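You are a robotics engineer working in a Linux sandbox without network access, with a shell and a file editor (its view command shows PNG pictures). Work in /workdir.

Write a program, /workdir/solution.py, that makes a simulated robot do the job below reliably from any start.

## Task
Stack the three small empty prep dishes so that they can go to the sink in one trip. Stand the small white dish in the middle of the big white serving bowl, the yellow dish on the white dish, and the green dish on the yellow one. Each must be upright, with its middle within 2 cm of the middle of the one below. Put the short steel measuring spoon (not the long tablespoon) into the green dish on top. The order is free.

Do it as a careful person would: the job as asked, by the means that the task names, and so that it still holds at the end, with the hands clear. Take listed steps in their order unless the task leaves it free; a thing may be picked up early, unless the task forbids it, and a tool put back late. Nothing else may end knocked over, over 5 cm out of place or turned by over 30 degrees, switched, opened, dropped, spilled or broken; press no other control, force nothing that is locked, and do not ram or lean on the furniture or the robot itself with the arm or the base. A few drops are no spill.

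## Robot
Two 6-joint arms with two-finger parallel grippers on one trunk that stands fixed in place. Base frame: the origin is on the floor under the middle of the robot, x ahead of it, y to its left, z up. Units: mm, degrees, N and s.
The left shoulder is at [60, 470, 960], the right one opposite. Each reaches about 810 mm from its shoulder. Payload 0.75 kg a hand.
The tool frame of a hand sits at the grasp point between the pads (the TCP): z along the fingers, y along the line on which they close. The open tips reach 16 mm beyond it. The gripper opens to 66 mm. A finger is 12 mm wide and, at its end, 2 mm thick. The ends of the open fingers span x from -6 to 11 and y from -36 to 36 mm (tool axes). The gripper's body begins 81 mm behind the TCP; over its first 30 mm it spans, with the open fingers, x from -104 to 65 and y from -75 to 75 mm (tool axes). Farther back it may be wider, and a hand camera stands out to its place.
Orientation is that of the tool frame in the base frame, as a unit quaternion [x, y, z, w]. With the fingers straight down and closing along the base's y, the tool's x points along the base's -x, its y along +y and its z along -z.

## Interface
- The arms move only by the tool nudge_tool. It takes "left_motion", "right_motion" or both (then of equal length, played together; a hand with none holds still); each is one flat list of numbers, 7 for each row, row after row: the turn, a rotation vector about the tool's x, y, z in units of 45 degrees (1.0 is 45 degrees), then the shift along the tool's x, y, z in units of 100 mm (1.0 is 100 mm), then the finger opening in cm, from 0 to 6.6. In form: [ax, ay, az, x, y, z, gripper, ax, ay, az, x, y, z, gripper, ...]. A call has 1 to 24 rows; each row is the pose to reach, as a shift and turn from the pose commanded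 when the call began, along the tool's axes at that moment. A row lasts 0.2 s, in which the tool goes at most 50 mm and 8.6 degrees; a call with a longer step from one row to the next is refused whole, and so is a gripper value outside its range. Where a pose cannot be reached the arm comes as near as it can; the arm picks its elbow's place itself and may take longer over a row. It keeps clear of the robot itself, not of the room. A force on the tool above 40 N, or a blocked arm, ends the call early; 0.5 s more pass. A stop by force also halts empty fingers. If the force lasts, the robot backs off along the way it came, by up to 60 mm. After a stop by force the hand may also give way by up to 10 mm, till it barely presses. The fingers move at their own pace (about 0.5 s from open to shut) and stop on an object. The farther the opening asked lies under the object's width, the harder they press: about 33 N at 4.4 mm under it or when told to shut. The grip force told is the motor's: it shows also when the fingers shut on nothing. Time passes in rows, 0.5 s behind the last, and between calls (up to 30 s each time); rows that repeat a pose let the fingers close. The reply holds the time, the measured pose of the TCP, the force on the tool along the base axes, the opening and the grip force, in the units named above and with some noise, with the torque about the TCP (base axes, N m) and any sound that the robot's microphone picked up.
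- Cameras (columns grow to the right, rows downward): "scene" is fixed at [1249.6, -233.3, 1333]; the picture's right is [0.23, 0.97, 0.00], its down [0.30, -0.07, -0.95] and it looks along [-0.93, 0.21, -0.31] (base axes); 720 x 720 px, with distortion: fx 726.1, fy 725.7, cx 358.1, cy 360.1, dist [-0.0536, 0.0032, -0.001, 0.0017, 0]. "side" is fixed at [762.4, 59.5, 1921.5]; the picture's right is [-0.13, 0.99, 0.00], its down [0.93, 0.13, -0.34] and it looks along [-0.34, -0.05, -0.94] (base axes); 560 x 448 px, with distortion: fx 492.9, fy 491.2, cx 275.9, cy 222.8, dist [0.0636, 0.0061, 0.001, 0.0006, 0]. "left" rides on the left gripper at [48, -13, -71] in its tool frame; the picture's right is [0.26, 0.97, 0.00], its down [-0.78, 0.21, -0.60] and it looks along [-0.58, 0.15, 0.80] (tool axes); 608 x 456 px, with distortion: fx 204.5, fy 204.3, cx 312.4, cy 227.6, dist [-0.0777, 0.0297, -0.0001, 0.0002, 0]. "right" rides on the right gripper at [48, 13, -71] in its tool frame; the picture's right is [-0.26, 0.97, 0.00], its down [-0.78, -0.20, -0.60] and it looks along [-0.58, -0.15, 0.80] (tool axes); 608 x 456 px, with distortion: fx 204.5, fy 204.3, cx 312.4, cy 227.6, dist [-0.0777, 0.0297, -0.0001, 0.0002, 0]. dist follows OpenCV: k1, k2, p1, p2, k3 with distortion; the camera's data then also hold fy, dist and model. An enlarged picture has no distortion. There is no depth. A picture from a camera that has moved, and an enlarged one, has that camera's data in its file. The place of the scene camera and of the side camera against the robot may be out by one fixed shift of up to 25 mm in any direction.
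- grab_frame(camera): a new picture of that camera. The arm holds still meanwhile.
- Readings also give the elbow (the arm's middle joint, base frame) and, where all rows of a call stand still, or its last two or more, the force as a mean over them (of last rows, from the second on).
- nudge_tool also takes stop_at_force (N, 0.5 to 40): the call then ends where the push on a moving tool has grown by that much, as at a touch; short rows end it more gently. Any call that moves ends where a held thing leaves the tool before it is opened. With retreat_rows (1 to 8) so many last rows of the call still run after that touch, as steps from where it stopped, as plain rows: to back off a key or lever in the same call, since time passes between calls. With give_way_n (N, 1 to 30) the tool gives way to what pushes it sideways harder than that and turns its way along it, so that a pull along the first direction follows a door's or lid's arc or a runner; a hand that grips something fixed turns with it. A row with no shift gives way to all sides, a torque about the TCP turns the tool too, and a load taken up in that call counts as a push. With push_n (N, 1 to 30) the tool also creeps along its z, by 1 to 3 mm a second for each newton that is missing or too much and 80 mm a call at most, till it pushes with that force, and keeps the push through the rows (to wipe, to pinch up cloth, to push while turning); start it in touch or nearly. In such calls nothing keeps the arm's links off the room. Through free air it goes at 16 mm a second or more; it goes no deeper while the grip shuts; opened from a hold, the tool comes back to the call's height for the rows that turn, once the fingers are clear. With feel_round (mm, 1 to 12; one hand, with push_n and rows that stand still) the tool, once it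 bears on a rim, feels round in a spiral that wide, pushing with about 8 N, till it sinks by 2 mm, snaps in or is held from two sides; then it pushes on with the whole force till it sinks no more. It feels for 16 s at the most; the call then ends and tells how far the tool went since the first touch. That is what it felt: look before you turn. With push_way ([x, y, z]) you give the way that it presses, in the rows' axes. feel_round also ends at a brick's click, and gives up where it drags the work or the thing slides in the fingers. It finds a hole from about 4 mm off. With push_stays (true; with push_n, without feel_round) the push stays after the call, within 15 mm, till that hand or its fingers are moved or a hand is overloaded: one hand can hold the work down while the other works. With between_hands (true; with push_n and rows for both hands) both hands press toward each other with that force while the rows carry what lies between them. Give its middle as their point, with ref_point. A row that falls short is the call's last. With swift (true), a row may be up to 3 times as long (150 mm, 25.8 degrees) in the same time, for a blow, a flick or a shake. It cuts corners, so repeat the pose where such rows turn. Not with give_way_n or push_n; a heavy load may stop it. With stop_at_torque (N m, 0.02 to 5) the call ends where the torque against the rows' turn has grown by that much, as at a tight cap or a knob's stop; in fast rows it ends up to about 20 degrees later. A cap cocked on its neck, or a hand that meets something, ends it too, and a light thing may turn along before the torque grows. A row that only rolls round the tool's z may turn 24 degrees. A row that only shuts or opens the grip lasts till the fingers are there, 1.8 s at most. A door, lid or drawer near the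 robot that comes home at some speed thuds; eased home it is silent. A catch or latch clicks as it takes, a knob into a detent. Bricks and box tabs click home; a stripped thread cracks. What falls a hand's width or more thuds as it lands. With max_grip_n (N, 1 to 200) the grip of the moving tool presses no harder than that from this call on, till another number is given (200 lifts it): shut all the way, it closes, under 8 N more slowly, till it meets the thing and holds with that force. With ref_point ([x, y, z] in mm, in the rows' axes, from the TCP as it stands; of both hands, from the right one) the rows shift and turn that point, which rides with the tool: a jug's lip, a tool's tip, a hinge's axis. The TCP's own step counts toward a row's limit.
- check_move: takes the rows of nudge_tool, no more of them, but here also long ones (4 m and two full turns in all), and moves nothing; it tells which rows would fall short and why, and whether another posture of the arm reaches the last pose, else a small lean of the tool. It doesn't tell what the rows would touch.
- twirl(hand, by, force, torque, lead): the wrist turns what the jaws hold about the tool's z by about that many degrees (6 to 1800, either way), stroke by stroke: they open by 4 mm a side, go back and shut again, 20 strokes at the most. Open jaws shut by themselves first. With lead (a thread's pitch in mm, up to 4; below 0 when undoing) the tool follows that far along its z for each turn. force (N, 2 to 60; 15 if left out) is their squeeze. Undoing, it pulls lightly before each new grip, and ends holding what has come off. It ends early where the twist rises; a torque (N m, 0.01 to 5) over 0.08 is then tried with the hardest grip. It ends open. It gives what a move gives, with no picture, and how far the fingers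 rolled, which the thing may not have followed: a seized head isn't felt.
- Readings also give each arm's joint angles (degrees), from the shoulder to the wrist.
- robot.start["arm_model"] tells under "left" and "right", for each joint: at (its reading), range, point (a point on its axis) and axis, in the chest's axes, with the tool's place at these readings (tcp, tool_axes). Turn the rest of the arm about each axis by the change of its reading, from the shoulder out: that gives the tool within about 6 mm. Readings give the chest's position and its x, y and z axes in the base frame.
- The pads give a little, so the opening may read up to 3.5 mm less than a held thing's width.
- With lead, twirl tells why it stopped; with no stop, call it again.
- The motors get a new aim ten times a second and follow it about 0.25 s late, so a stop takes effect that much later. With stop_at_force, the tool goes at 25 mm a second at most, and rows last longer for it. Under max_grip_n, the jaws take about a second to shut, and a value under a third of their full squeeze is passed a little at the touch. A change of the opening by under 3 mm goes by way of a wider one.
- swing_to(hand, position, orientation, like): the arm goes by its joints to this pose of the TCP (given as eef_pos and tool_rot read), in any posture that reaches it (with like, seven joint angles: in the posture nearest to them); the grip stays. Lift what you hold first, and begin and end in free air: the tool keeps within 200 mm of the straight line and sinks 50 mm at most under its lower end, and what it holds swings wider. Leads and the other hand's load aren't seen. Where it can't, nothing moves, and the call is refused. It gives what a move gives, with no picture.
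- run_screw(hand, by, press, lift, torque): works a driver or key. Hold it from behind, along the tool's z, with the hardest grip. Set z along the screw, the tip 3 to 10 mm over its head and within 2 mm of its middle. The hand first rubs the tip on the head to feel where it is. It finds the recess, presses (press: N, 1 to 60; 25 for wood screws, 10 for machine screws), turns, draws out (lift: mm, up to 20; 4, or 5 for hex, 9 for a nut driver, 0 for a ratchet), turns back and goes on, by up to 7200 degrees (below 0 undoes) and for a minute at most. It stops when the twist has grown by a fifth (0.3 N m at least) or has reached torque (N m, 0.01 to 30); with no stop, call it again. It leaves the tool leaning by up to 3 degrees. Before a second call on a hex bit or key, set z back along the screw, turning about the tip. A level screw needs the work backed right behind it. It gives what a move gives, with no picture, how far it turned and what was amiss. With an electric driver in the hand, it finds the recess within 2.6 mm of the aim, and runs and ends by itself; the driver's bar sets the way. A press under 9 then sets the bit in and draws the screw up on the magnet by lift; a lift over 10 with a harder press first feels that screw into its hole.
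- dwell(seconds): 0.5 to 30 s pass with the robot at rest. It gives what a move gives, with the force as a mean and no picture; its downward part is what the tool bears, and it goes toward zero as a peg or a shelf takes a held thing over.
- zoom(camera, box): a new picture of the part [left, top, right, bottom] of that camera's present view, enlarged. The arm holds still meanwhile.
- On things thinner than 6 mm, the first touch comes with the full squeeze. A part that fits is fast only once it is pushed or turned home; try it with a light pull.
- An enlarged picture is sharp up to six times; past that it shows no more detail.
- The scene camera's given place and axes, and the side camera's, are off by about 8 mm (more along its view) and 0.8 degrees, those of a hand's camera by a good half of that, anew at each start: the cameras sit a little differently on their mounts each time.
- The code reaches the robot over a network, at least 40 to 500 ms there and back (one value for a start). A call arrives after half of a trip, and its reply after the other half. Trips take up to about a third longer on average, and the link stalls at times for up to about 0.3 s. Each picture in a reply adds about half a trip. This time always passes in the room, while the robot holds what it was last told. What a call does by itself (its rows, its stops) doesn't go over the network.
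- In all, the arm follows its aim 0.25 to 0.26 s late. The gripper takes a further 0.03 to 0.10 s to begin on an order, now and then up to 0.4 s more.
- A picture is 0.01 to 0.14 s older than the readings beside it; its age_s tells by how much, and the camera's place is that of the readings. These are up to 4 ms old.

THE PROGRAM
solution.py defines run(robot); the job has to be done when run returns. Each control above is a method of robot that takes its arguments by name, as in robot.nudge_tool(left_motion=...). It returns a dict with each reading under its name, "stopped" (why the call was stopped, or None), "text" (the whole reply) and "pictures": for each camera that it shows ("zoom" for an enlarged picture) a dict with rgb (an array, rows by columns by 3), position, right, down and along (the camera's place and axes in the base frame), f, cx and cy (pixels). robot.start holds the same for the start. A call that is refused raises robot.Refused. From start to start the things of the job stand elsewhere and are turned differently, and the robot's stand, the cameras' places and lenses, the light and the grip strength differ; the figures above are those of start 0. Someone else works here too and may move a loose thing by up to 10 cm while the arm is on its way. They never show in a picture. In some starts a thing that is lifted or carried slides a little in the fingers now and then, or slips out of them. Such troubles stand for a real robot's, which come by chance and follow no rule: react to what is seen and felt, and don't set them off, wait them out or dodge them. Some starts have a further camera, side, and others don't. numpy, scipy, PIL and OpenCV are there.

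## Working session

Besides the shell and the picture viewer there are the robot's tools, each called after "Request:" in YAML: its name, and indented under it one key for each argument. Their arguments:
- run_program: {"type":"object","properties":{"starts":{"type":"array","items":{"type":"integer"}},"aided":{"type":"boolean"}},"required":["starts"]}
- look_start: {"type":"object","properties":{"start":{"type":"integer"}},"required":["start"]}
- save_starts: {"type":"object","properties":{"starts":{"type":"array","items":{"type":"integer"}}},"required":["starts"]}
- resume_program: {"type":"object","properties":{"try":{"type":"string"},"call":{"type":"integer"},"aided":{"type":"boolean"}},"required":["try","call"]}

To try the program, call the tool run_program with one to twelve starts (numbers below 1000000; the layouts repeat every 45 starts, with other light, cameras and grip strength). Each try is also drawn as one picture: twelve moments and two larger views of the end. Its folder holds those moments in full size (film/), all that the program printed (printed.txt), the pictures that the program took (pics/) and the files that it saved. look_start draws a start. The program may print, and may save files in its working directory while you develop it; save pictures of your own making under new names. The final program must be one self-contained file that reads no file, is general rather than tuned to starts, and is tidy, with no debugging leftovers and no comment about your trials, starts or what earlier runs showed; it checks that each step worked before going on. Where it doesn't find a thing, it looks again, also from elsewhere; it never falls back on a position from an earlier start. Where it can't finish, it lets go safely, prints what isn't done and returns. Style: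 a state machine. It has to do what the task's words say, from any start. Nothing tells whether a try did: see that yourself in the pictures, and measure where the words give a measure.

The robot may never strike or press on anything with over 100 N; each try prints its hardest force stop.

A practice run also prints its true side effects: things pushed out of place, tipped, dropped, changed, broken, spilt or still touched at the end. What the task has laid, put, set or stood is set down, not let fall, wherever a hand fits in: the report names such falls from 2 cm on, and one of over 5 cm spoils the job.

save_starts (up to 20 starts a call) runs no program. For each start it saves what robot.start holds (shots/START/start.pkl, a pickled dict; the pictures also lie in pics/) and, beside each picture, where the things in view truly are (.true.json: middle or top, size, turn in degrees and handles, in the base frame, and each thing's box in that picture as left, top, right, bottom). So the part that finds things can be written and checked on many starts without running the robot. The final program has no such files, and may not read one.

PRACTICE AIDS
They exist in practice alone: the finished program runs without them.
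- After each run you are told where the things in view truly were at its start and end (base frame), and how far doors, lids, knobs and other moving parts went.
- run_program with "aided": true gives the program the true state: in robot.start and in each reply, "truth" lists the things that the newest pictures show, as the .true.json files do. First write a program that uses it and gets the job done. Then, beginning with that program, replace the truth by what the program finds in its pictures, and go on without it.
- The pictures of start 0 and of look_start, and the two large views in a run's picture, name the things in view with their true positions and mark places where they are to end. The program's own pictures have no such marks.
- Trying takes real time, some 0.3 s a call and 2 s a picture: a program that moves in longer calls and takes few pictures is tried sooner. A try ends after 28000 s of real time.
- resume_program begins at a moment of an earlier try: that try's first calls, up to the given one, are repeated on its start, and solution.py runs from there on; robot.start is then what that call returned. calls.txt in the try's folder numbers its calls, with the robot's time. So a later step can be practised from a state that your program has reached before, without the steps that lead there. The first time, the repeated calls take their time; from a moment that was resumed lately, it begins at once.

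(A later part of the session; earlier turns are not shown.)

View /workdir/runs/018_start168/film.png

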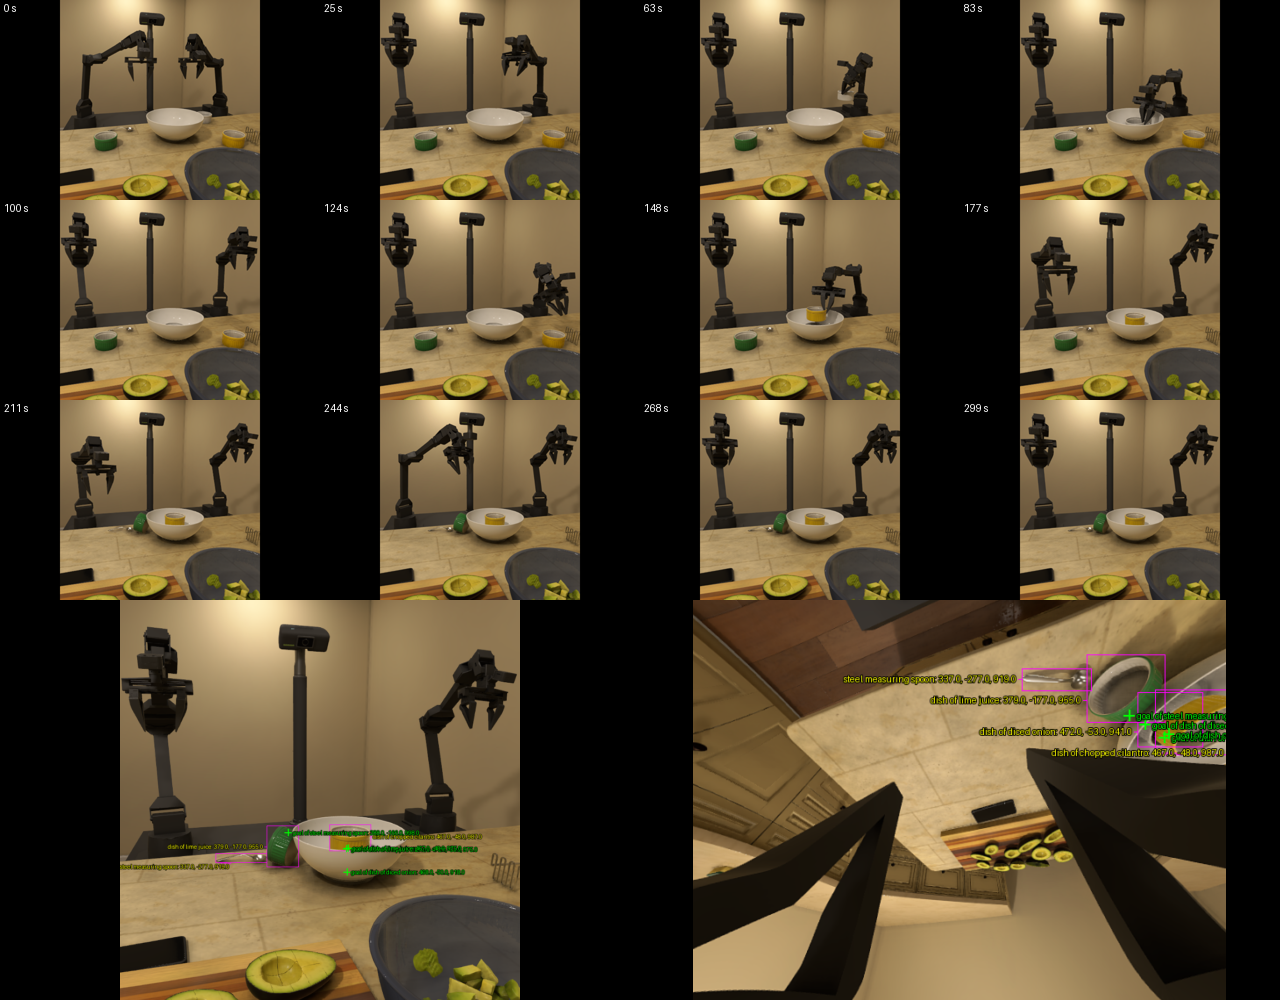

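```bash
cd /workdir && ls && wc -l src/*.py && cat dev/build.sh && ls runs | tail -30
```

```text
dev
pics
runs
shots
solution.py
src
src_ctx2
src_ctx5
src_ctx6
start0
  116 src/a_geometry.py
  225 src/b_arm.py
  223 src/c_plan.py
  210 src/d_vision.py
  256 src/e_search.py
  595 src/f_job.py
 1625 total
cd /workdir; cat src/[a-f]_*.py > solution.py
if [ "$1" = dev ]; then cat dev/hook.py >> solution.py; [ -n "$2" ] && cat dev/$2.py >> solution.py; fi
python -c "import solution"
016_start100
016_start108
016_start112
016_start116
016_start122
016_start97
017_start122
017_start135
017_start136
017_start137
017_start138
017_start139
017_start140
017_start141
017_start146
017_start154
017_start158
017_start166
018_start135
018_start136
018_start139
018_start154
018_start158
018_start166
018_start167
018_start168
018_start169
018_start170
018_start171
018_start172
```

```bash
cd /workdir && cat src/a_geometry.py src/b_arm.py
```

```text
"""Stack the white, yellow and green dish in the serving bowl and put the measuring spoon on top.

Lengths are in mm and poses are 4 x 4 matrices in the base frame. The frame of a dish or of the bowl
sits in the middle of its rim with z up; that of the spoon sits under its middle, x toward its head.
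"""
from contextlib import suppress
from copy import copy
from dataclasses import dataclass
from enum import Enum, auto
from itertools import cycle, islice, product

import cv2
import numpy as np
from scipy.spatial import cKDTree
from scipy.spatial.transform import Rotation

# ------------------------------------------------------------------------------------------ things

COUNTER = 910.0
DISHES = ("white", "yellow", "green")
ORDER = DISHES + ("spoon",)
SUPPORT = dict(zip(ORDER, ("bowl",) + DISHES))
DISH_HEIGHT, DISH_RADIUS, DISH_WALL, DISH_DEPTH = 46.0, 44.5, 42.0, 39.0
BOWL_HEIGHT, BOWL_RADIUS, BOWL_DEPTH = 100.0, 125.0, 92.0
RESTING_LEVEL = {"bowl": COUNTER + BOWL_HEIGHT, "spoon": COUNTER, **dict.fromkeys(DISHES, COUNTER + DISH_HEIGHT)}
SEAT = {"bowl": DISH_HEIGHT - BOWL_DEPTH, **dict.fromkeys(DISHES, DISH_HEIGHT)}  # of a dish's rim over its support's
SPOON_HEAD, SPOON_HEAD_AXES = np.array([44.5, 0.0, 7.0]), np.array([18.0, 15.0, 6.0])  # middle and half axes
# The spoon's cross-sections are half ellipses: x, height of the top, half width, depth.
SPOON_SECTIONS = np.array([
    [-62, 1, 0.3, 1.5], [-60.5, 1.3, 2, 1.5], [-58, 2.5, 4.4, 1.5], [-48, 4.5, 5.5, 1.5], [-25, 11, 4, 1.5],
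    [0, 17, 2.7, 1.5], [15, 14.5, 2.6, 1.5], [27, 8.7, 3.9, 1.5], [28.4, 9, 7.1, 2.4], [31, 9, 11, 3.9],
    [35, 9, 13.8, 5], [39.5, 9, 15.2, 5.7], [44.5, 9, 15.3, 6], [49.5, 9, 14.2, 5.8], [54, 9, 12.1, 5.2],
    [58, 9, 9.4, 4.2], [61, 9, 6.1, 2.8], [62.8, 9, 2.7, 1.2], [63.2, 9, 0.3, 0.3]])
# Radius and height of the middle of the wall.
BOWL_SECTION = np.array([[122.5, -3], [117.5, -25], [109.5, -45], [98, -62], [82, -77], [65, -89], [48, -95], [0, -95]])
DISH_SECTION = np.array([[42, -3], [40, -43], [0, -43]])

# ---------------------------------------------------------------------------------------- geometry

AHEAD, LEFT, UP = np.eye(3)
FLAT = np.array([1.0, 1.0, 0.0])


def norm(v):
    return np.linalg.norm(v, axis=-1)


def unit(v):
    return v / np.maximum(norm(v), 1e-9)[..., None]


def shift(v):
    pose = np.tile(np.eye(4), np.shape(v)[:-1] + (1, 1))
    pose[..., :3, 3] = v
    return pose


def spin(vector):
    """The turn by a rotation vector in radians."""
    pose = shift(np.zeros(np.shape(vector)))
    pose[..., :3, :3] = Rotation.from_rotvec(vector).as_matrix()
    return pose


def turn(axis, degrees):
    return spin(np.multiply.outer(np.radians(degrees), axis))


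def place(pose):
    return pose[..., :3, 3]


def apply(pose, points):
    return points @ np.swapaxes(pose[..., :3, :3], -1, -2) + pose[..., None, :3, 3]


def relative(base, pose):
    return np.linalg.inv(base) @ pose


def twist(start, end):
    """The shift and the rotation vector, in base axes, that lead from one pose to another."""
    return np.r_[place(end) - place(start), Rotation.from_matrix(end[:3, :3] @ start[:3, :3].T).as_rotvec()]


def moved(pose, step):
    """The pose shifted and turned about its own origin by a twist."""
    result = spin(step[..., 3:]) @ pose
    result[..., :3, 3] = place(pose) + step[..., :3]
    return result


def lean(pose):
    """Degrees by which a thing is off upright."""
    return np.degrees(np.arccos(np.clip(pose[2, 2], -1, 1)))


def righting(pose):
    """The rotation vector that stands a thing upright."""
    return unit(np.cross(pose[:3, 2], UP)) * np.radians(lean(pose))


def apart(a, b):
    """Level distance of two poses."""
    return norm((place(a) - place(b)) * FLAT)


def along_handle(x):
    """Points on the middle line of the spoon's handle."""
    return np.stack([x, 0 * x, np.interp(x, *SPOON_SECTIONS.T[:2])], -1)


def bearing(v):
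    return np.degrees(np.arctan2(v[..., 1], v[..., 0]))


# --------------------------------------------------------------------------------------------- arm

HANDS = ("left", "right")
SIDE = {"left": 1, "right": -1}
SHOULDER = {hand: np.array([60.0, 470.0 * SIDE[hand], 960.0]) for hand in HANDS}
UPPER_ARM, FOREARM, HAND_LENGTH = np.array([60.0, 0.0, 300.0]), 300.0, 199.7
FINGERTIP = np.array([3.5, 0.0, 16.0])
# From shoulder to wrist. Beyond TAUT, friction reads as a large force if shoulder and elbow turn against each other.
TAUT, STRETCH = 555.0, 594.0
JOINT_AXES = np.array([UP, LEFT, LEFT, UP, LEFT, UP])
JOINT_RANGE = np.radians([[-170, -98, 14, -168, 15, -172], [170, 67, 172, 168, 121, 172]])
WIDE_OPEN = 66.0


def wrist_for(hand, pose):
    return place(pose) - HAND_LENGTH * pose[..., :3, 2] - SHOULDER[hand]


def joints_for(hand, pose):
    """Joint angles, elbow up, for one tool pose or many."""
    w = wrist_for(hand, pose)
    upper, kink = norm(UPPER_ARM), np.arctan2(UPPER_ARM[0], UPPER_ARM[2])
    bend = np.arccos(np.clip((norm(w) ** 2 - upper ** 2 - FOREARM ** 2) / (2 * upper * FOREARM), -1, 1))
    yaw = np.arctan2(w[..., 1], w[..., 0])
    pitch = np.arctan2(norm(w * FLAT), w[..., 2]) - np.arctan2(FOREARM * np.sin(bend), upper + FOREARM * np.cos(bend))
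    m = turn(LEFT, -np.degrees(pitch + bend)) @ turn(UP, -np.degrees(yaw)) @ pose
    return np.stack([yaw, pitch - kink, bend + kink, np.arctan2(m[..., 1, 2], m[..., 0, 2]),
                     np.arccos(np.clip(m[..., 2, 2], -1, 1)), np.arctan2(m[..., 2, 1], -m[..., 2, 0])], -1)


def pose_for(hand, joints):
    """The tool pose at these joint angles, and its Jacobian."""
    pose, frames = shift(SHOULDER[hand]), []
    links = np.array([0 * UP, UPPER_ARM, FOREARM * UP, 0 * UP, 0 * UP, HAND_LENGTH * UP])
    for rotation, link in zip(spin(JOINT_AXES * joints[:, None]), shift(links)):
        frames.append(pose)
        pose = pose @ rotation @ link
    axes = np.array([frame[:3, :3] @ axis for frame, axis in zip(frames, JOINT_AXES)])
    return pose, np.vstack([np.cross(axes, place(pose) - place(np.array(frames))).T, axes.T])


class Stopped(Exception):
    """The robot ended a move early."""


class Arm:
    """One arm, steered by its measured pose.

    Friction leaves each joint behind its command by some slack, to the side it came from. The command
    leads by that slack and by a steady offset; a Kalman filter learns both from where the moves end.
    The reading in turn is off the true pose by a twist, which is learnt from things that stand upright.
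    """

    def __init__(self, robot, hand):
        self.robot, self.hand, self.shoulder = robot, hand, SHOULDER[hand]
        self.read(robot.start)
        self.command, self.jaws = self.reading, WIDE_OPEN
        slack = np.radians([0.12, 1.4, 0.55, 0.12, 0.25, 0.08])
        self.model = np.r_[np.zeros(6), slack]
        self.doubt = np.diag(np.r_[[6.0] * 3, [0.02] * 3, 0.3 * slack] ** 2)
        self.misreading, self.misgiving = np.zeros(6), np.diag([7, 0.05, 0.05]) ** 2

    def read(self, reply):
        self.reading = shift(np.array(reply[self.hand + "_eef_pos"], float))
        self.reading[:3, :3] = Rotation.from_quat(reply[self.hand + "_tool_rot"]).as_matrix()
        self.opening = reply[self.hand + "_opening"]

    @property
    def pose(self):
        return moved(self.reading, self.misreading)

    def calibrate(self, seen, level):
        """Learn from a thing that is upright at this level; gives the change to all that the hand sees."""
        before = self.pose
        x, y, _ = place(seen.pose) - place(before)
        effect = np.array([[1, y, -x], [0, 1, 0], [0, 0, 1]])
        noise = 6 * seen.doubt[2:5, 2:5] + np.diag([2.5, 0.015, 0.015]) ** 2
        gain = self.misgiving @ effect.T @ np.linalg.inv(effect @ self.misgiving @ effect.T + noise)
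        self.misreading[2:5] += gain @ np.r_[level - seen.pose[2, 3], righting(seen.pose)[:2]]
        self.misgiving -= gain @ effect @ self.misgiving
        return self.pose @ np.linalg.inv(before)

    # ---- reach

    def wrist(self, pose):
        return wrist_for(self.hand, moved(pose, -self.misreading))

    def joints(self, pose):
        return joints_for(self.hand, moved(pose, -self.misreading))

    def reaches(self, pose):
        """Whether the tool can come to within a few mm of this pose."""
        return norm(self.wrist(pose)) < STRETCH + 5

    def within_reach(self, pose, stretch=STRETCH):
        """The pose, drawn level toward the shoulder till the arm is stretched no farther than this."""
        w = self.wrist(pose)
        excess = norm(w * FLAT) - np.sqrt(np.maximum(stretch ** 2 - w[..., 2] ** 2, 0))
        return shift(-unit(w * FLAT) * np.maximum(excess, 0)[..., None]) @ pose

    def raised(self, pose, height):
        """The pose lifted straight up; a taut arm lifts it in an arc round the shoulder."""
        return self.within_reach(shift(np.multiply.outer(height, UP)) @ pose, np.clip(norm(self.wrist(pose)), TAUT, STRETCH))

    # ---- steering

    def burden(self, pose):
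        """How the slack of each joint grows with the arm's overhang."""
        return np.r_[1, max(norm((place(pose) - self.shoulder) * FLAT) / 600, 0.6), 1, 1, 1, 1]

    def send(self, poses):
        """Command these poses, one a row."""
        for first in range(0, len(poses), 24):
            rows = []
            for pose in poses[first:first + 24]:
                step = twist(np.eye(4), relative(self.command, pose))
                rows += [*np.degrees(step[3:]) / 45, *step[:3] / 100, self.jaws / 10]
            reply = self.robot.nudge_tool(**{self.hand + "_motion": [float(value) for value in rows]})
            self.command = pose
            self.read(reply)
            if reply["stopped"] or "out of reach" in reply["text"]:
                self.command = self.reading
                self.doubt[:6, :6] += np.diag(np.r_[[8.0] * 3, [0.02] * 3] ** 2)
                raise Stopped(reply["stopped"] or "out of reach")

    def relax(self):
        """Command the pose that the arm has got to, so that it presses on nothing."""
        self.send([moved(self.command, twist(self.command, self.reading) * share) for share in np.linspace(0.2, 1, 5)])

    def follow(self, path, touching=False):
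        """Lead the joints through these angles. A move that may end in touch teaches nothing."""
        start = last = joints_for(self.hand, self.reading)
        gap, jacobian = twist(self.reading, self.command), pose_for(self.hand, start)[1]
        slack = self.model[6:] * self.burden(self.reading)
        lead = np.clip(np.linalg.solve(jacobian, gap - self.model[:6]), -slack, slack)
        offset = twist(pose_for(self.hand, start + lead)[0], self.command)
        way, run, poses = np.zeros(6), np.zeros(6), [self.command]
        for joints in np.clip(path, *JOINT_RANGE):
            step = np.where(np.abs(joints - last) > np.radians(0.08), joints - last, 0)
            pose, urge = pose_for(self.hand, joints)[0], np.sign(step)
            if norm(wrist_for(self.hand, pose)) > TAUT + 2 and not urge[1:3].all():
                urge[1:3] = urge[1:3].sum()
            run = np.where(urge * way < 0, 0, run) + np.abs(step)
            way, last = np.where(urge, urge, way), last + step
            lead = np.where(urge, way * self.model[6:] * self.burden(pose), lead)
            before = poses[-1]
            step = twist(before, moved(pose_for(self.hand, joints + lead)[0], offset))
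            count = int(max(norm(step[:3]) / 45, np.degrees(norm(step[3:])) / 8)) + 1
            poses += [moved(before, step * (i + 1) / count) for i in range(count)]
        self.send(poses[1:] + poses[-1:])
        if not touching:
            went = joints_for(self.hand, self.reading) - start
            self.learn(way * ((run > np.radians(0.5)) | (way * went > np.radians(0.15))), np.abs(went[:5]).max())

    def learn(self, way, distance):
        """Update offset and slack; a joint with no clear way may stand anywhere in its slack."""
        jacobian = pose_for(self.hand, joints_for(self.hand, self.reading))[1] * self.burden(self.reading)
        slack = self.model[6:]
        self.doubt += np.diag(np.r_[[0.5 + 12 * distance] * 3, [0.001 + 0.02 * distance] * 3,
                                    slack * (0.02 + 0.15 * distance)] ** 2)
        effect = np.hstack([np.eye(6), jacobian * way])
        noise = jacobian @ np.diag((slack * np.where(way, 0.12, 1.0)) ** 2) @ jacobian.T
        noise += np.diag(np.r_[[0.3] * 3, [0.001] * 3] ** 2)
        gain = self.doubt @ effect.T @ np.linalg.inv(effect @ self.doubt @ effect.T + noise)
        self.model += gain @ (twist(self.reading, self.command) - effect @ self.model)
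        self.model[6:] = np.clip(self.model[6:], 0, np.radians(2.5))
        self.doubt -= gain @ effect @ self.doubt
        self.misgiving += min(distance, 0.5) * np.diag([4, 0.02, 0.02]) ** 2

    @staticmethod
    def paces(start, goal, pace):
        """The shares of the way that are done after each row, at so many mm a row."""
        step = twist(start, goal)
        return np.linspace(0, 1, int(max(norm(step[:3]), 5 * np.degrees(norm(step[3:]))) / pace) + 2)[1:]

    def straight(self, start, goal, pace):
        return [self.joints(moved(start, twist(start, goal) * share)) for share in self.paces(start, goal, pace)]

    def leg(self, start, goal, pace):
        """Joint angles on a straight way; where the arm is taut, the one of shoulder and elbow that lifts goes first."""
        goal = self.within_reach(goal)
        if max(norm(self.wrist(start)), norm(self.wrist(goal))) < TAUT + 2:
            return self.straight(start, goal, pace)
        joints = self.joints(goal)
        joints[1:3] = np.minimum(joints, self.joints(start))[1:3]
        corner = shift(wrist_for(self.hand, pose_for(self.hand, joints)[0]) - self.wrist(goal)) @ goal
        return [self.joints(a) + (self.joints(b) - self.joints(a)) * share
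                for a, b in ((start, corner), (corner, goal)) for share in self.paces(a, b, pace)]

    def line(self, *goals, pace=20.0, touching=False):
        self.follow(sum((self.leg(start, goal, pace) for start, goal in zip((self.pose,) + goals, goals)), []), touching)

    def settle(self, goal, tolerance=2.0, pace=12.0):
        for _ in range(3):
            if norm(place(goal) - place(self.pose)) > tolerance:
                self.line(goal, pace=pace)

    def descend(self, goal):
        """Come down to a goal; False if the hand lands on something before it."""
        self.line(goal, pace=10, touching=True)
        if self.pose[2, 3] > goal[2, 3] + 7:
            self.relax()
            return False
        self.settle(goal, 2.5)
        return True

    def swing(self, goal):
        """Go by the joints, which never winds the wrist up, and never dip under the lower end."""
        first, last = self.within_reach(self.pose, TAUT), self.within_reach(goal, TAUT)
        start, end = self.joints(first), self.joints(last)
        count = int(np.degrees(np.abs(end - start) * [1.5, 1.5, 1, 1, 1, 0.7]).max() / 3.5) + 2
        floor, path = min(first[2, 3], last[2, 3]), []
        for share in (1 - np.cos(np.pi * np.arange(1, count + 1) / count)) / 2:
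            joints = start + (end - start) * share
            pose = moved(pose_for(self.hand, joints)[0], self.misreading)
            if pose[2, 3] < floor - 2:
                joints = self.joints(self.raised(pose, floor - pose[2, 3]))
            path.append(joints)
        self.follow(self.leg(self.pose, first, 25.0) + path + self.leg(last, goal, 25.0))

    def grip(self, opening):
        self.jaws = opening
        self.send([self.command] * 4)
```

```bash
cd /workdir && cat src/f_job.py
```

```text
# --------------------------------------------------------------------------------------------- job

# Places of the left hand, mirrored for the right: position, bearing and tilt.
LOOKOUTS = (([290, 290, 1250], -15, 15), ([380, 170, 1200], -35, 25), ([330, 430, 1250], 5, 20), ([250, 220, 1230], -40, 0))
SEARCH_ROUND = [(hand, lookout) for lookout in LOOKOUTS for hand in ("right", "left")]
PARKING = ([270, 440, 1240], 0, 10)
POOR_FIT, GOOD_FIT, SURE_FIT = 0.3, 0.45, 0.78
SPOON_FIT = (300, 550), (0.33, 0.45)  # by distance, the score from which an enlarged view shows the spoon
FAINT_SPOON, STEEL_GLINT = 0.25, 0.066
HOVER = 40.0
MAX_PICKS, MAX_STEPS = 7, 160


class State(Enum):
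    SURVEY = auto()
    INSPECT = auto()
    LOCATE = auto()
    PLAN = auto()
    PULL_BOWL = auto()
    APPROACH = auto()
    GRASP = auto()
    CARRY = auto()
    SET_DOWN = auto()
    RECOVER = auto()
    FINISH = auto()


def tool_pose(position, heading, tilt):
    return shift(np.array(position, float)) @ turn(UP, heading) @ turn(LEFT, 180 - tilt)


def around(pose, radius):
    return tuple((middle - radius, middle + radius) for middle in place(pose)[:2])


class Job:
    """The state machine. Each state is the method of its name and returns the next state."""

    def __init__(self, robot):
        self.robot = robot
        self.arms = {hand: Arm(robot, hand) for hand in HANDS}
        self.arm = self.arms["right"]
        self.mounts, self.tints = {}, {}  # per camera: how far it sits off, how it shows the counter
        self.things, self.clutter = {}, Clutter()
        self.planner = Planner(self.arms, self.things, self.clutter)
        self.stack = {}  # for each thing that has been put in its place, its offset from the bowl
        self.name = None  # the thing in work
        self.origin = None  # where it was picked up
        self.grip = None  # the tool's pose in that thing's frame
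        self.pinch = None  # the opening of the fingers when it was lifted
        self.stopover = None  # where it is to be set down on the counter, if it cannot go straight to the stack
        self.berth = None  # the pose in which it is to be let go, from its support's place
        self.pull = None  # the shift that is to bring the bowl nearer
        self.window = None  # a view past the held thing, and the tool's pose at that time
        self.searches = {name: cycle(SEARCH_ROUND) for name in RESTING_LEVEL}
        self.refuted = []  # poses that looked like the spoon only from afar
        self.front = np.inf  # the least x at which a thing has been seen to stand on the counter
        self.holding = self.bowl_pulled = self.bowl_rechecked = False
        self.picks = dict.fromkeys(ORDER, 0)

    def run(self):
        state = State.SURVEY
        for _ in range(MAX_STEPS):
            try:
                state = getattr(self, state.name.lower())()
            except (Stopped, self.robot.Refused) as trouble:
                print(f"{state.name}: {trouble}")
                self.holding &= "left the tool" not in str(trouble)
                state = State.RECOVER
            if state is State.FINISH:
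                break
        self.finish()

    # ---- seeing

    def look(self, camera=None, box=None):
        """A new view; a hand's camera is set right by where it shows the fingertips."""
        camera = camera or self.arm.hand
        reply = self.robot.zoom(camera=camera, box=box) if box else self.robot.grab_frame(camera=camera)
        picture = reply["pictures"]["zoom" if box else camera]
        view = View(picture)
        if camera in HANDS:
            arm = self.arms[camera]
            best = self.mounts.get(camera, Sighting(np.eye(4), 0, 0))
            if not box and arm.opening > WIDE_OPEN - 2 and best.quality < 0.9:
                tips = fingertips(view, arm.reading, arm.opening)
                if tips.quality > max(best.quality, 0.6):
                    best = self.mounts[camera] = Sighting(relative(tips.pose, arm.reading), tips.quality, tips.score)
            view = View(picture, arm.pose @ best.pose @ np.linalg.inv(arm.reading), arm)
            view.cover_fingers(arm.pose, arm.opening)
        if camera not in self.tints:
            self.tints[camera] = counter_colour(view)
        view.counter = self.tints[camera]
        return view

    def beside_dishes(self, view):
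        """The view without the parts that the dishes and the bowl take up."""
        view = copy(view)
        view.depth = view.depth.copy()
        for name, pose in self.things.items():
            if name != "spoon":
                view.cover(apply(pose, 1.08 * shape_points(name)), wholly=True)
        return view

    def find(self, view, name):
        """Search a view for a thing on the counter and note its pose; what may be the spoon is seen enlarged."""
        if name != "spoon":
            seen = search(view, name, RESTING_LEVEL[name], 10 if view.arm else 20)
            return seen and self.note(view, name, seen)

        def credit(seen):
            return seen.score - 0.1 * sum(apart(seen.pose, pose) < 50 for pose in self.refuted)

        guesses = sorted(SpoonFinder(self.beside_dishes(view)).search(WORK_AREA), key=credit, reverse=True)
        guesses, tried = [seen.pose for seen in guesses if credit(seen) > FAINT_SPOON], []
        for guess in guesses + ([self.things[name]] if name in self.things else []):
            if len(tried) < 3 and all(apart(guess, pose) > 60 for pose in tried):
                tried.append(guess)
                enlarged = self.look(view.arm.hand, view.frame(place(guess) + ring(125, 0, range(0, 360, 30))))
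                finder = SpoonFinder(self.beside_dishes(enlarged))
                seen = max([finder.track(guess), *finder.search(around(guess, 130))], key=credit)
                if credit(seen) > np.interp(norm(place(seen.pose) - view.eye), *SPOON_FIT):
                    return self.note(view, name, seen)
        return None

    def measure(self, view, name, millimetres=10.0, degrees=4.0):
        """Measure a thing afresh near where it is known to be."""
        if name == "spoon":
            seen = SpoonFinder(view).track(self.things[name])
            return self.note(view, name, seen) if seen.score > FAINT_SPOON else None
        seen = track(view, name, self.things[name], millimetres, degrees)
        return self.note(view, name, seen) if seen.quality > GOOD_FIT else None

    def refind(self, view, name, millimetres):
        """Measure a dish or the bowl where it was; unless it surely is there, search the whole view too."""
        seen = track(view, name, self.things[name], millimetres)
        if seen.quality < SURE_FIT:
            seen = max(filter(None, (seen, search(view, name, RESTING_LEVEL[name]))), key=lambda seen: seen.quality)
        return self.note(view, name, seen) if seen.quality > GOOD_FIT else None

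    def measure_support(self, view, millimetres):
        """Measure the top of the stack and the bowl as one; False if they are in view but do not fit."""
        support, bowl = SUPPORT[self.name], place(self.things["bowl"])
        top = place(self.things[support])
        seen = track(view, support, shift(top), millimetres, 1.5, None if support == "bowl" else bowl - top)
        if seen.quality > GOOD_FIT:
            self.put("bowl", shift(place(seen.pose) + bowl - top))
        return seen.doubt is None or seen.quality > POOR_FIT

    def note(self, view, name, seen):
        """Take in a sighting. What stands on the counter is upright, and so tells how the arm misreads its pose."""
        if name != "spoon" and lean(seen.pose) < 10:
            in_bowl = name != "bowl" and "bowl" in self.things and apart(seen.pose, self.things["bowl"]) < 100
            if view.arm and not in_bowl and abs(seen.pose[2, 3] - RESTING_LEVEL[name]) < 25:
                change = view.arm.calibrate(seen, RESTING_LEVEL[name])
                view.camera, seen.pose = change @ view.camera, change @ seen.pose
                self.front = min(self.front, seen.pose[0, 3])
            seen.pose = moved(seen.pose, np.r_[0, 0, 0, righting(seen.pose)])
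        self.put(name, seen.pose)
        return seen

    def put(self, name, pose):
        self.things[name] = pose
        if name == "bowl":
            self.things.update({stacked: shift(place(pose) + offset) for stacked, offset in self.stack.items()})

    def forget(self, name):
        pose = self.things.pop(name)
        self.refuted += [pose] * (name == "spoon")

    def seek(self, name):
        """Look for a thing from one place after another, going on from where the last search ended."""
        for hand, lookout in islice(self.searches[name], len(SEARCH_ROUND)):
            self.use(hand)
            self.go_to(lookout)
            if self.find(self.look(), name) or (name != "spoon" and self.find(self.look("scene"), name)):
                return True
        print(f"The {name} is not to be seen.")
        return False

    # ---- moving

    def headroom(self, tool):
        """How far the tool must rise from this pose to pass over everything, with what it holds."""
        points = [BODY[self.arm.hand], FINGERS]
        if self.holding:
            points.append(apply(np.linalg.inv(self.grip), shape_points(self.name)))
        if self.holding and self.spoon_turned():
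            points.append(FINGERTIP - 90 * tool[2:3, :3])
        tops = [pose[2, 3] + 40 * (name == "spoon") for name, pose in self.things.items() if name != self.name or not self.holding]
        return max(tops + [COUNTER + BOWL_HEIGHT]) + 20 - apply(tool, np.vstack(points))[:, 2].min()

    def above(self, tool, at_least=0.0):
        return self.arm.raised(tool, max(self.headroom(tool), at_least))

    def rise(self):
        height = self.headroom(self.arm.pose)
        if height > 3:
            self.arm.line(*self.arm.raised(self.arm.pose, np.linspace(0, height + 3, 5)[1:]))

    def travel(self, goal, jaws=None):
        self.rise()
        self.arm.jaws = self.arm.jaws if jaws is None else jaws
        self.arm.swing(goal)

    def go_to(self, station):
        (x, y, z), heading, tilt = station
        side = SIDE[self.arm.hand]
        self.travel(self.arm.within_reach(tool_pose([x, y * side, z], heading * side, tilt)), WIDE_OPEN)

    def go_to_vantage(self, pose, height, aside=0.0):
        """Point the open fingers at a thing from so high above it, as steeply as the arm can."""
        for tilt in range(15, 61, 3):
            tool = tool_pose(place(pose), bearing(place(pose) - self.arm.shoulder) + aside, tilt)
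            tool = tool @ shift(-UP * height / np.cos(np.radians(tilt)))
            if norm(self.arm.wrist(tool)) < STRETCH - 25:
                break
        self.travel(self.above(tool), WIDE_OPEN)

    def outlooks(self, over):
        """Poses near this one, the best first, from which the held thing does not hide the bowl."""
        view, tool = self.window
        steps = np.mgrid[-160:161:40, -160:161:40, 0:61:60].reshape(3, -1).T
        turned = shift(place(over) + steps)[:, None] @ turn(UP, [0, -25, 25]) @ shift(-place(over)) @ over
        poses = self.arm.within_reach(turned.reshape(-1, 4, 4), TAUT)
        rim = apply(self.things["bowl"], ring(BOWL_RADIUS, 0, range(0, 360, 10)))
        shown = view.sees(apply(tool @ np.linalg.inv(poses), rim)).mean(1)
        detour = norm(place(poses) - place(over)) / 500 + norm(poses[:, :3, 1] - over[:3, 1]) / 5
        return poses[np.argsort(detour - np.minimum(shown, 0.65) + posture_cost(self.arm, poses) / 10)]

    def use(self, hand):
        """Work with this hand from now on, the other one out of its way."""
        if hand != self.arm.hand:
            self.go_to(PARKING)
            self.arm = self.arms[hand]

    def hand_for(self, pose):
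        """The nearer hand, or the one at work if it is not much farther."""
        return min(HANDS, key=lambda hand: norm(place(pose) - SHOULDER[hand]) - 90 * (hand == self.arm.hand))

    def touch_counter(self, tool):
        """Lower the fingertips step by step, till the counter holds them back."""
        arm = self.arm
        arm.line(arm.raised(tool, 24.0), arm.raised(tool, 8.0), pace=8)
        while (height := arm.pose[2, 3] - tool[2, 3]) > -9:
            arm.line(shift(-5 * UP) @ arm.pose, pace=2.5, touching=True)
            if arm.pose[2, 3] - tool[2, 3] > height - 2:
                break

    def grips_something(self):
        """Whether a wall is between the fingers; the spoon's handle may be too thin to tell."""
        return self.name == "spoon" or 1.8 < self.arm.opening < 16

    def spoon_turned(self):
        """Whether the spoon has rolled over in the fingers, after which its head may hang anywhere."""
        return self.name == "spoon" and abs(self.arm.opening - self.pinch) > 2.5

    def let_go(self):
        """Open and withdraw: from a dish upward, from the spoon backward, lest a finger under it lift it."""
        self.holding = False
        self.arm.grip(APPROACH_OPENING if self.name != "spoon" else 22.0)
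        pose = self.arm.pose
        self.arm.line(pose @ shift(-30 * UP) if self.name == "spoon" else self.arm.raised(pose, 30.0), pace=10)
        self.rise()

    # ---- planning

    def goals(self):
        """The poses in which the thing in work may be let go next."""
        if self.stopover is not None:
            return landings(self.name, self.stopover)
        return berths(self.name, self.things)

    def choose_berth(self):
        """Choose how to let the held thing go; if it cannot be stacked as it is held, it goes back where it was."""
        tool, _ = self.planner.cheapest(self.arm, self.name, self.grip, *self.goals(), limit=np.inf)
        self.berth = tool @ np.linalg.inv(self.grip)
        if self.stopover is not None:
            return tool
        if self.arm.reaches(tool) and not self.spoon_turned():
            self.berth = shift(-place(self.things[SUPPORT[self.name]])) @ self.berth
            return tool
        self.stopover = self.origin
        return self.choose_berth()

    def plan_pull(self):
        """A way to slide the bowl that eases the rest of the job by much: cost, hand, grip, pose."""
        rest = [name for name in ORDER if name not in self.stack]
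        best = (self.planner.forecast(rest) - (15 if self.stack else 5), None, None, None)
        loose = {name: pose for name, pose in self.things.items() if name in rest}
        facings = shift(place(self.things["bowl"])) @ AROUND
        for way in turn(UP, np.arange(130, 231, 25))[:, :3, 0] if best[0] > 3 else ():
            pull = shift(BOWL_PULL * way)
            after = {name: pose if name in rest else pull @ pose for name, pose in self.things.items()}
            onward = Planner(self.arms, after, self.clutter).forecast(rest)
            onward += 4 * squeeze(clearance(apply(after["bowl"], BOWL_POINTS), loose), 4, 20)
            for arm, grip in product(self.arms.values(), BOWL_GRIPS):
                costs = 4 * (1 - facings[:, :3, 0] @ way) + posture_cost(arm, pull @ facings @ grip)
                tool, cost = self.planner.cheapest(arm, "bowl", grip, facings, costs)
                if onward + cost / 4 < best[0]:
                    best, self.pull = (onward + cost / 4, arm.hand, grip, tool), place(pull)
        return best

    def plan_stopover(self):
        """A free spot on the counter that one grip reaches and another goes on from."""
        name, best, goals = self.name, (UNFIT, None, None, None), self.goals()
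        spots = self.clutter.free_spots(80 if name == "spoon" else 60) * FLAT + RESTING_LEVEL[name] * UP
        others = [(pose, 200 if other == "bowl" else 125) for other, pose in self.things.items() if other != name]
        spots = spots[np.all([spots[:, 0] > self.front] + [norm((spots - place(pose)) * FLAT) > room for pose, room in others], 0)]
        for _ in range(16):
            if not len(spots):
                break
            spot = spots[np.max([norm(spots - SHOULDER[hand]) for hand in HANDS], 0).argmin()]
            spots = spots[norm(spots - spot) > 60]
            for heading in range(0, 360, 60) if name == "spoon" else [0]:
                resting = shift(spot) @ turn(UP, heading)
                onward = self.planner.transfer(name, resting, goals)[0]
                if onward < best[0]:
                    cost, *plan = self.planner.transfer(name, self.things[name], stances(name, resting))
                    if onward + cost < best[0]:
                        best, self.stopover = (onward + cost, *plan), resting
        return best

    # ---- states

    def survey(self):
        """Look over the counter with each hand, and with the fixed camera for what they miss."""
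        best = {}
        for hand in ("right", "left"):
            self.use(hand)
            self.go_to(LOOKOUTS[0])
            view = self.look()
            for name in ("bowl",) + DISHES:
                seen = self.find(view, name)
                if seen and seen.score > best.get(name, (0, None))[0]:
                    best[name] = seen.score, seen.pose
            if "spoon" not in self.things:
                self.find(view, "spoon")
            self.clutter.add(self.beside_dishes(view))
        self.things.update({name: pose for name, (_, pose) in best.items()})
        missing = [name for name in ("bowl",) + DISHES if name not in best]
        view = missing and self.look("scene")
        for name in missing:
            self.find(view, name)
        return State.INSPECT

    def inspect(self):
        """Look into the bowl, check what was put there last, and choose what is next."""
        if "bowl" not in self.things and not self.seek("bowl"):
            return State.FINISH
        self.use(self.hand_for(self.things["bowl"]))
        for aside in (0, 30, -30):
            self.go_to_vantage(self.things["bowl"], 190, aside)
            view = self.look()
            if not self.refind(view, "bowl", 15):
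                del self.things["bowl"]
                return State.INSPECT
            self.clutter.add(self.beside_dishes(view))
            if self.confirm_top(view):
                self.name = next((name for name in ORDER if name not in self.stack), None)
                return State.LOCATE if self.name else State.FINISH
        del self.things[self.stack.popitem()[0]]
        return State.INSPECT

    def confirm_top(self, view):
        """See whether the topmost thing of the stack is there; a dish that stands badly is struck off."""
        dishes = [name for name in self.stack if name != "spoon"]
        if not dishes:
            return True
        name = dishes[-1]
        if not self.measure(view, name, 8, 5):
            return False
        middle = place(self.things[name])
        off = middle - place(self.things[SUPPORT[name]]) - SEAT[SUPPORT[name]] * UP
        # Distance is what a picture tells least well, and the height of the seat is known.
        slide = (view.eye - middle) * off[2] / (middle[2] - view.eye[2])
        if abs(off[2]) > 14 or lean(self.things[name]) > 9 or norm(off + slide) > 16.5:
            self.stack.pop("spoon", None)
            del self.stack[name]
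            return True
        self.stack[name] = middle + slide - place(self.things["bowl"])
        self.put("bowl", self.things["bowl"])
        if name == "green" and self.picks["spoon"] and glint(view, self.things[name]) > STEEL_GLINT:
            self.stack["spoon"] = self.stack[name]
            return True
        return "spoon" not in self.stack

    def locate(self):
        """Take a close look at the thing to be fetched."""
        name = self.name
        if name not in self.things and not self.seek(name):
            return State.FINISH
        self.use(self.hand_for(self.things[name]))
        for aside in (0, 35):
            self.go_to_vantage(self.things[name], 170, aside)
            view = self.look()
            found = self.find(view, name) if name == "spoon" else self.refind(view, name, 15)
            self.clutter.add(self.beside_dishes(view))
            if found:
                return State.PLAN
        self.forget(name)
        return State.LOCATE

    def plan(self):
        """Draw the bowl nearer if need be; else choose hand and grip, straight to the stack or by a stopover."""
        self.stopover = None
        if not self.bowl_pulled:
            _, hand, self.grip, pick = self.plan_pull()
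            if hand:
                self.use(hand)
                self.things["bowl"] = pick @ np.linalg.inv(self.grip)
                return State.PULL_BOWL
        _, hand, self.grip, pick = self.planner.transfer(self.name, self.things[self.name], self.goals())
        if hand is None:
            _, hand, self.grip, pick = self.plan_stopover()
        if hand is None:
            print(f"No way is free to bring the {self.name} to its place.")
            self.picks[self.name] += 2
            del self.things[self.name]
            return State.INSPECT if self.picks[self.name] < MAX_PICKS else State.FINISH
        self.use(hand)
        self.things[self.name] = pick @ np.linalg.inv(self.grip)
        return State.APPROACH

    def pull_bowl(self):
        """Pinch the bowl's rim and slide it a little toward the robot, measuring it after each tug."""
        arm, planned = self.arm, self.things["bowl"]
        self.travel(self.above(planned @ self.grip, 60), 40.0)
        for height in (HOVER, 0.0):
            if not self.measure(self.look(), "bowl", 10, 2) or apart(planned, self.things["bowl"]) > 25:
                return State.INSPECT
            arm.settle(arm.raised(self.things["bowl"] @ self.grip, height))
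        self.measure(self.look(), "bowl", 6, 2)
        goal = place(self.things["bowl"]) + self.pull
        arm.grip(0.0)
        if arm.opening > 1.8:
            self.bowl_pulled = True
            for _ in range(4):
                self.measure(self.look(), "bowl", 8, 2)
                start, rest = arm.pose, (goal - place(self.things["bowl"])) * FLAT
                if norm(rest) < 3:
                    break
                arm.follow(arm.straight(start, shift(rest) @ start, 4.0), touching=True)
                self.put("bowl", shift((place(arm.pose) - place(start)) * FLAT) @ self.things["bowl"])
        self.let_go()
        return State.INSPECT

    def approach(self):
        """Come down on the thing, measuring it anew on the way, till the fingers straddle it."""
        arm, name = self.arm, self.name
        planned = self.things[name]
        self.travel(self.above(planned @ self.grip), APPROACH_OPENING)
        for height in (HOVER + 35, HOVER) if name == "spoon" else (HOVER + 35, HOVER, 0.0):
            overlook = shift(AHEAD * 24 * (name == "spoon"))
            tool = self.things[name] @ overlook @ self.grip
            if height:
                arm.settle(arm.raised(tool, height), 4.0)
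            elif not arm.descend(tool):
                self.planner.shunned.append(place(tool))
                return State.LOCATE
            before = self.things[name]
            if not self.measure(self.look(), name, 8) and height <= HOVER:
                return State.LOCATE
            if apart(planned, self.things[name]) > 25 or (height == 0 and apart(before, self.things[name]) > 9):
                return State.LOCATE
        if name == "spoon":
            self.touch_counter(self.things[name] @ self.grip)
        return State.GRASP

    def grasp(self):
        """Shut the fingers, lift, and check that the thing came along."""
        name, arm = self.name, self.arm
        self.picks[name] += 1
        if self.picks[name] > MAX_PICKS:
            print(f"The {name} cannot be held.")
            return State.FINISH
        self.origin, self.bowl_rechecked = self.things[name], False
        arm.grip(0.0)
        self.holding, self.pinch = self.grips_something(), arm.opening
        if self.holding:
            way_out = shift(clear_of_bowl(name, self.origin, self.things["bowl"]))
            arm.line(*way_out @ arm.raised(arm.pose, np.array([6.0, 25.0])), pace=7)
            if name == "spoon" and arm.opening < 4 and not self.spoon_turned():
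                self.holding = self.see_spoon_on_edge()
        if self.holding and self.feel_and_see(self.look()):
            return State.CARRY
        self.let_go()
        return State.LOCATE

    def see_spoon_on_edge(self):
        """Nearly shut fingers have either missed the spoon or turned it on edge, which swings its head aside."""
        self.arm.line(self.arm.raised(self.arm.pose, 40.0), pace=10)
        finder = SpoonFinder(self.look())
        if finder.track(self.origin).score > FAINT_SPOON + 0.05:
            return False
        self.grip = relative(finder.on_edge(self.arm.pose @ np.linalg.inv(self.grip)), self.arm.pose)
        return True

    def feel_and_see(self, view):
        """Check that the thing is still held, and measure how."""
        if not self.grips_something():
            return False
        if self.name != "spoon":
            seen = track_held(view, self.name, self.arm.pose @ np.linalg.inv(self.grip), self.arm.pose)
            if seen.quality > GOOD_FIT:
                self.grip = relative(seen.pose, self.arm.pose)
        self.things[self.name] = self.arm.pose @ np.linalg.inv(self.grip)
        for part in shape_parts(self.name):
            view.cover(apply(self.things[self.name], part))
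        self.window = view, self.arm.pose
        return True

    def carry(self):
        """Bring the thing near its place and see that the bowl is still there; else it goes back where it was."""
        tool = self.choose_berth()
        if self.stopover is not None:
            self.travel(self.above(tool, HOVER))
            return State.SET_DOWN
        before, outlooks = self.things["bowl"], self.outlooks(self.above(tool, 70))
        for _ in range(3):
            self.travel(outlooks[0])
            outlooks = outlooks[norm(place(outlooks) - place(outlooks[0])) > 60]
            view = self.look()
            if not self.feel_and_see(view):
                return State.RECOVER
            if self.refind(view, "bowl", 12):
                return State.CARRY if apart(before, self.things["bowl"]) > 20 else State.SET_DOWN
        self.stopover = self.origin
        return State.CARRY

    def set_down(self):
        """Lower the thing onto its support in ever shorter steps, measuring both on the way, and let go."""
        arm, name = self.arm, self.name
        self.choose_berth()
        support = SUPPORT[name] if self.stopover is None else None

        def goal(height):
            """The spoon's head comes straight down into a dish; on the counter it trails."""
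            berth = shift(place(self.things[support])) @ self.berth if support else self.berth
            if name != "spoon":
                return arm.raised(berth @ self.grip, height)
            forward = unit(berth[:3, 0] * FLAT) * (-4 * (height > 20) if support else height / 2)
            return shift(forward + height * UP) @ berth @ self.grip

        def lower(height, **manner):
            """Never upward, for a shoulder that turns round ends far off."""
            arm.line(goal(min(height, arm.pose[2, 3] - goal(0.0)[2, 3] - 3)), **manner)

        self.travel(self.above(goal(0.0), 70.0 if name == "spoon" else 60.0))
        for doubt, height in ((8, 45.0 if name == "spoon" else 28.0), (3, 28.0 if name == "spoon" else 15.0)):
            view = self.look()
            if not self.feel_and_see(view):
                return State.RECOVER
            if support and not self.measure_support(view, doubt) and not self.bowl_rechecked:
                self.bowl_rechecked = True
                return State.CARRY
            if support and (self.spoon_turned() or not arm.reaches(goal(0.0))):
                return State.CARRY
            lower(height, pace=10)
        lower(7.0, pace=5)
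        arm.line(goal(0.0 if name == "spoon" else -2.0), pace=3, touching=True)
        self.things[name] = goal(0.0) @ np.linalg.inv(self.grip)
        if support:
            self.stack[name] = place(self.things[name]) - place(self.things["bowl"])
        self.let_go()
        return State.INSPECT

    def recover(self):
        """After a stop or a lost hold: go on with what is still held, else let go and look again."""
        self.arm.relax()
        if self.holding and self.feel_and_see(self.look()):
            return State.CARRY
        self.let_go()
        for name, pose in self.things.items():
            if name not in self.stack:
                self.things[name] = shift(place(pose) * FLAT + RESTING_LEVEL[name] * UP) @ turn(UP, bearing(pose[:3, 0]))
        return State.INSPECT

    def finish(self):
        """Put down what is still held, take the hands away and tell how things stand."""
        with suppress(Stopped, self.robot.Refused):
            if self.holding:
                self.stopover = self.origin
                self.carry()
                self.set_down()
        for _ in range(3):
            with suppress(Stopped, self.robot.Refused):
                self.go_to(PARKING)
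                break
        missing = [name for name in ORDER if name not in self.stack]
        print("Not in place: " + ", ".join(missing) if missing else "The dishes are stacked and the spoon is in the green one.")


def run(robot):
    Job(robot).run()
```

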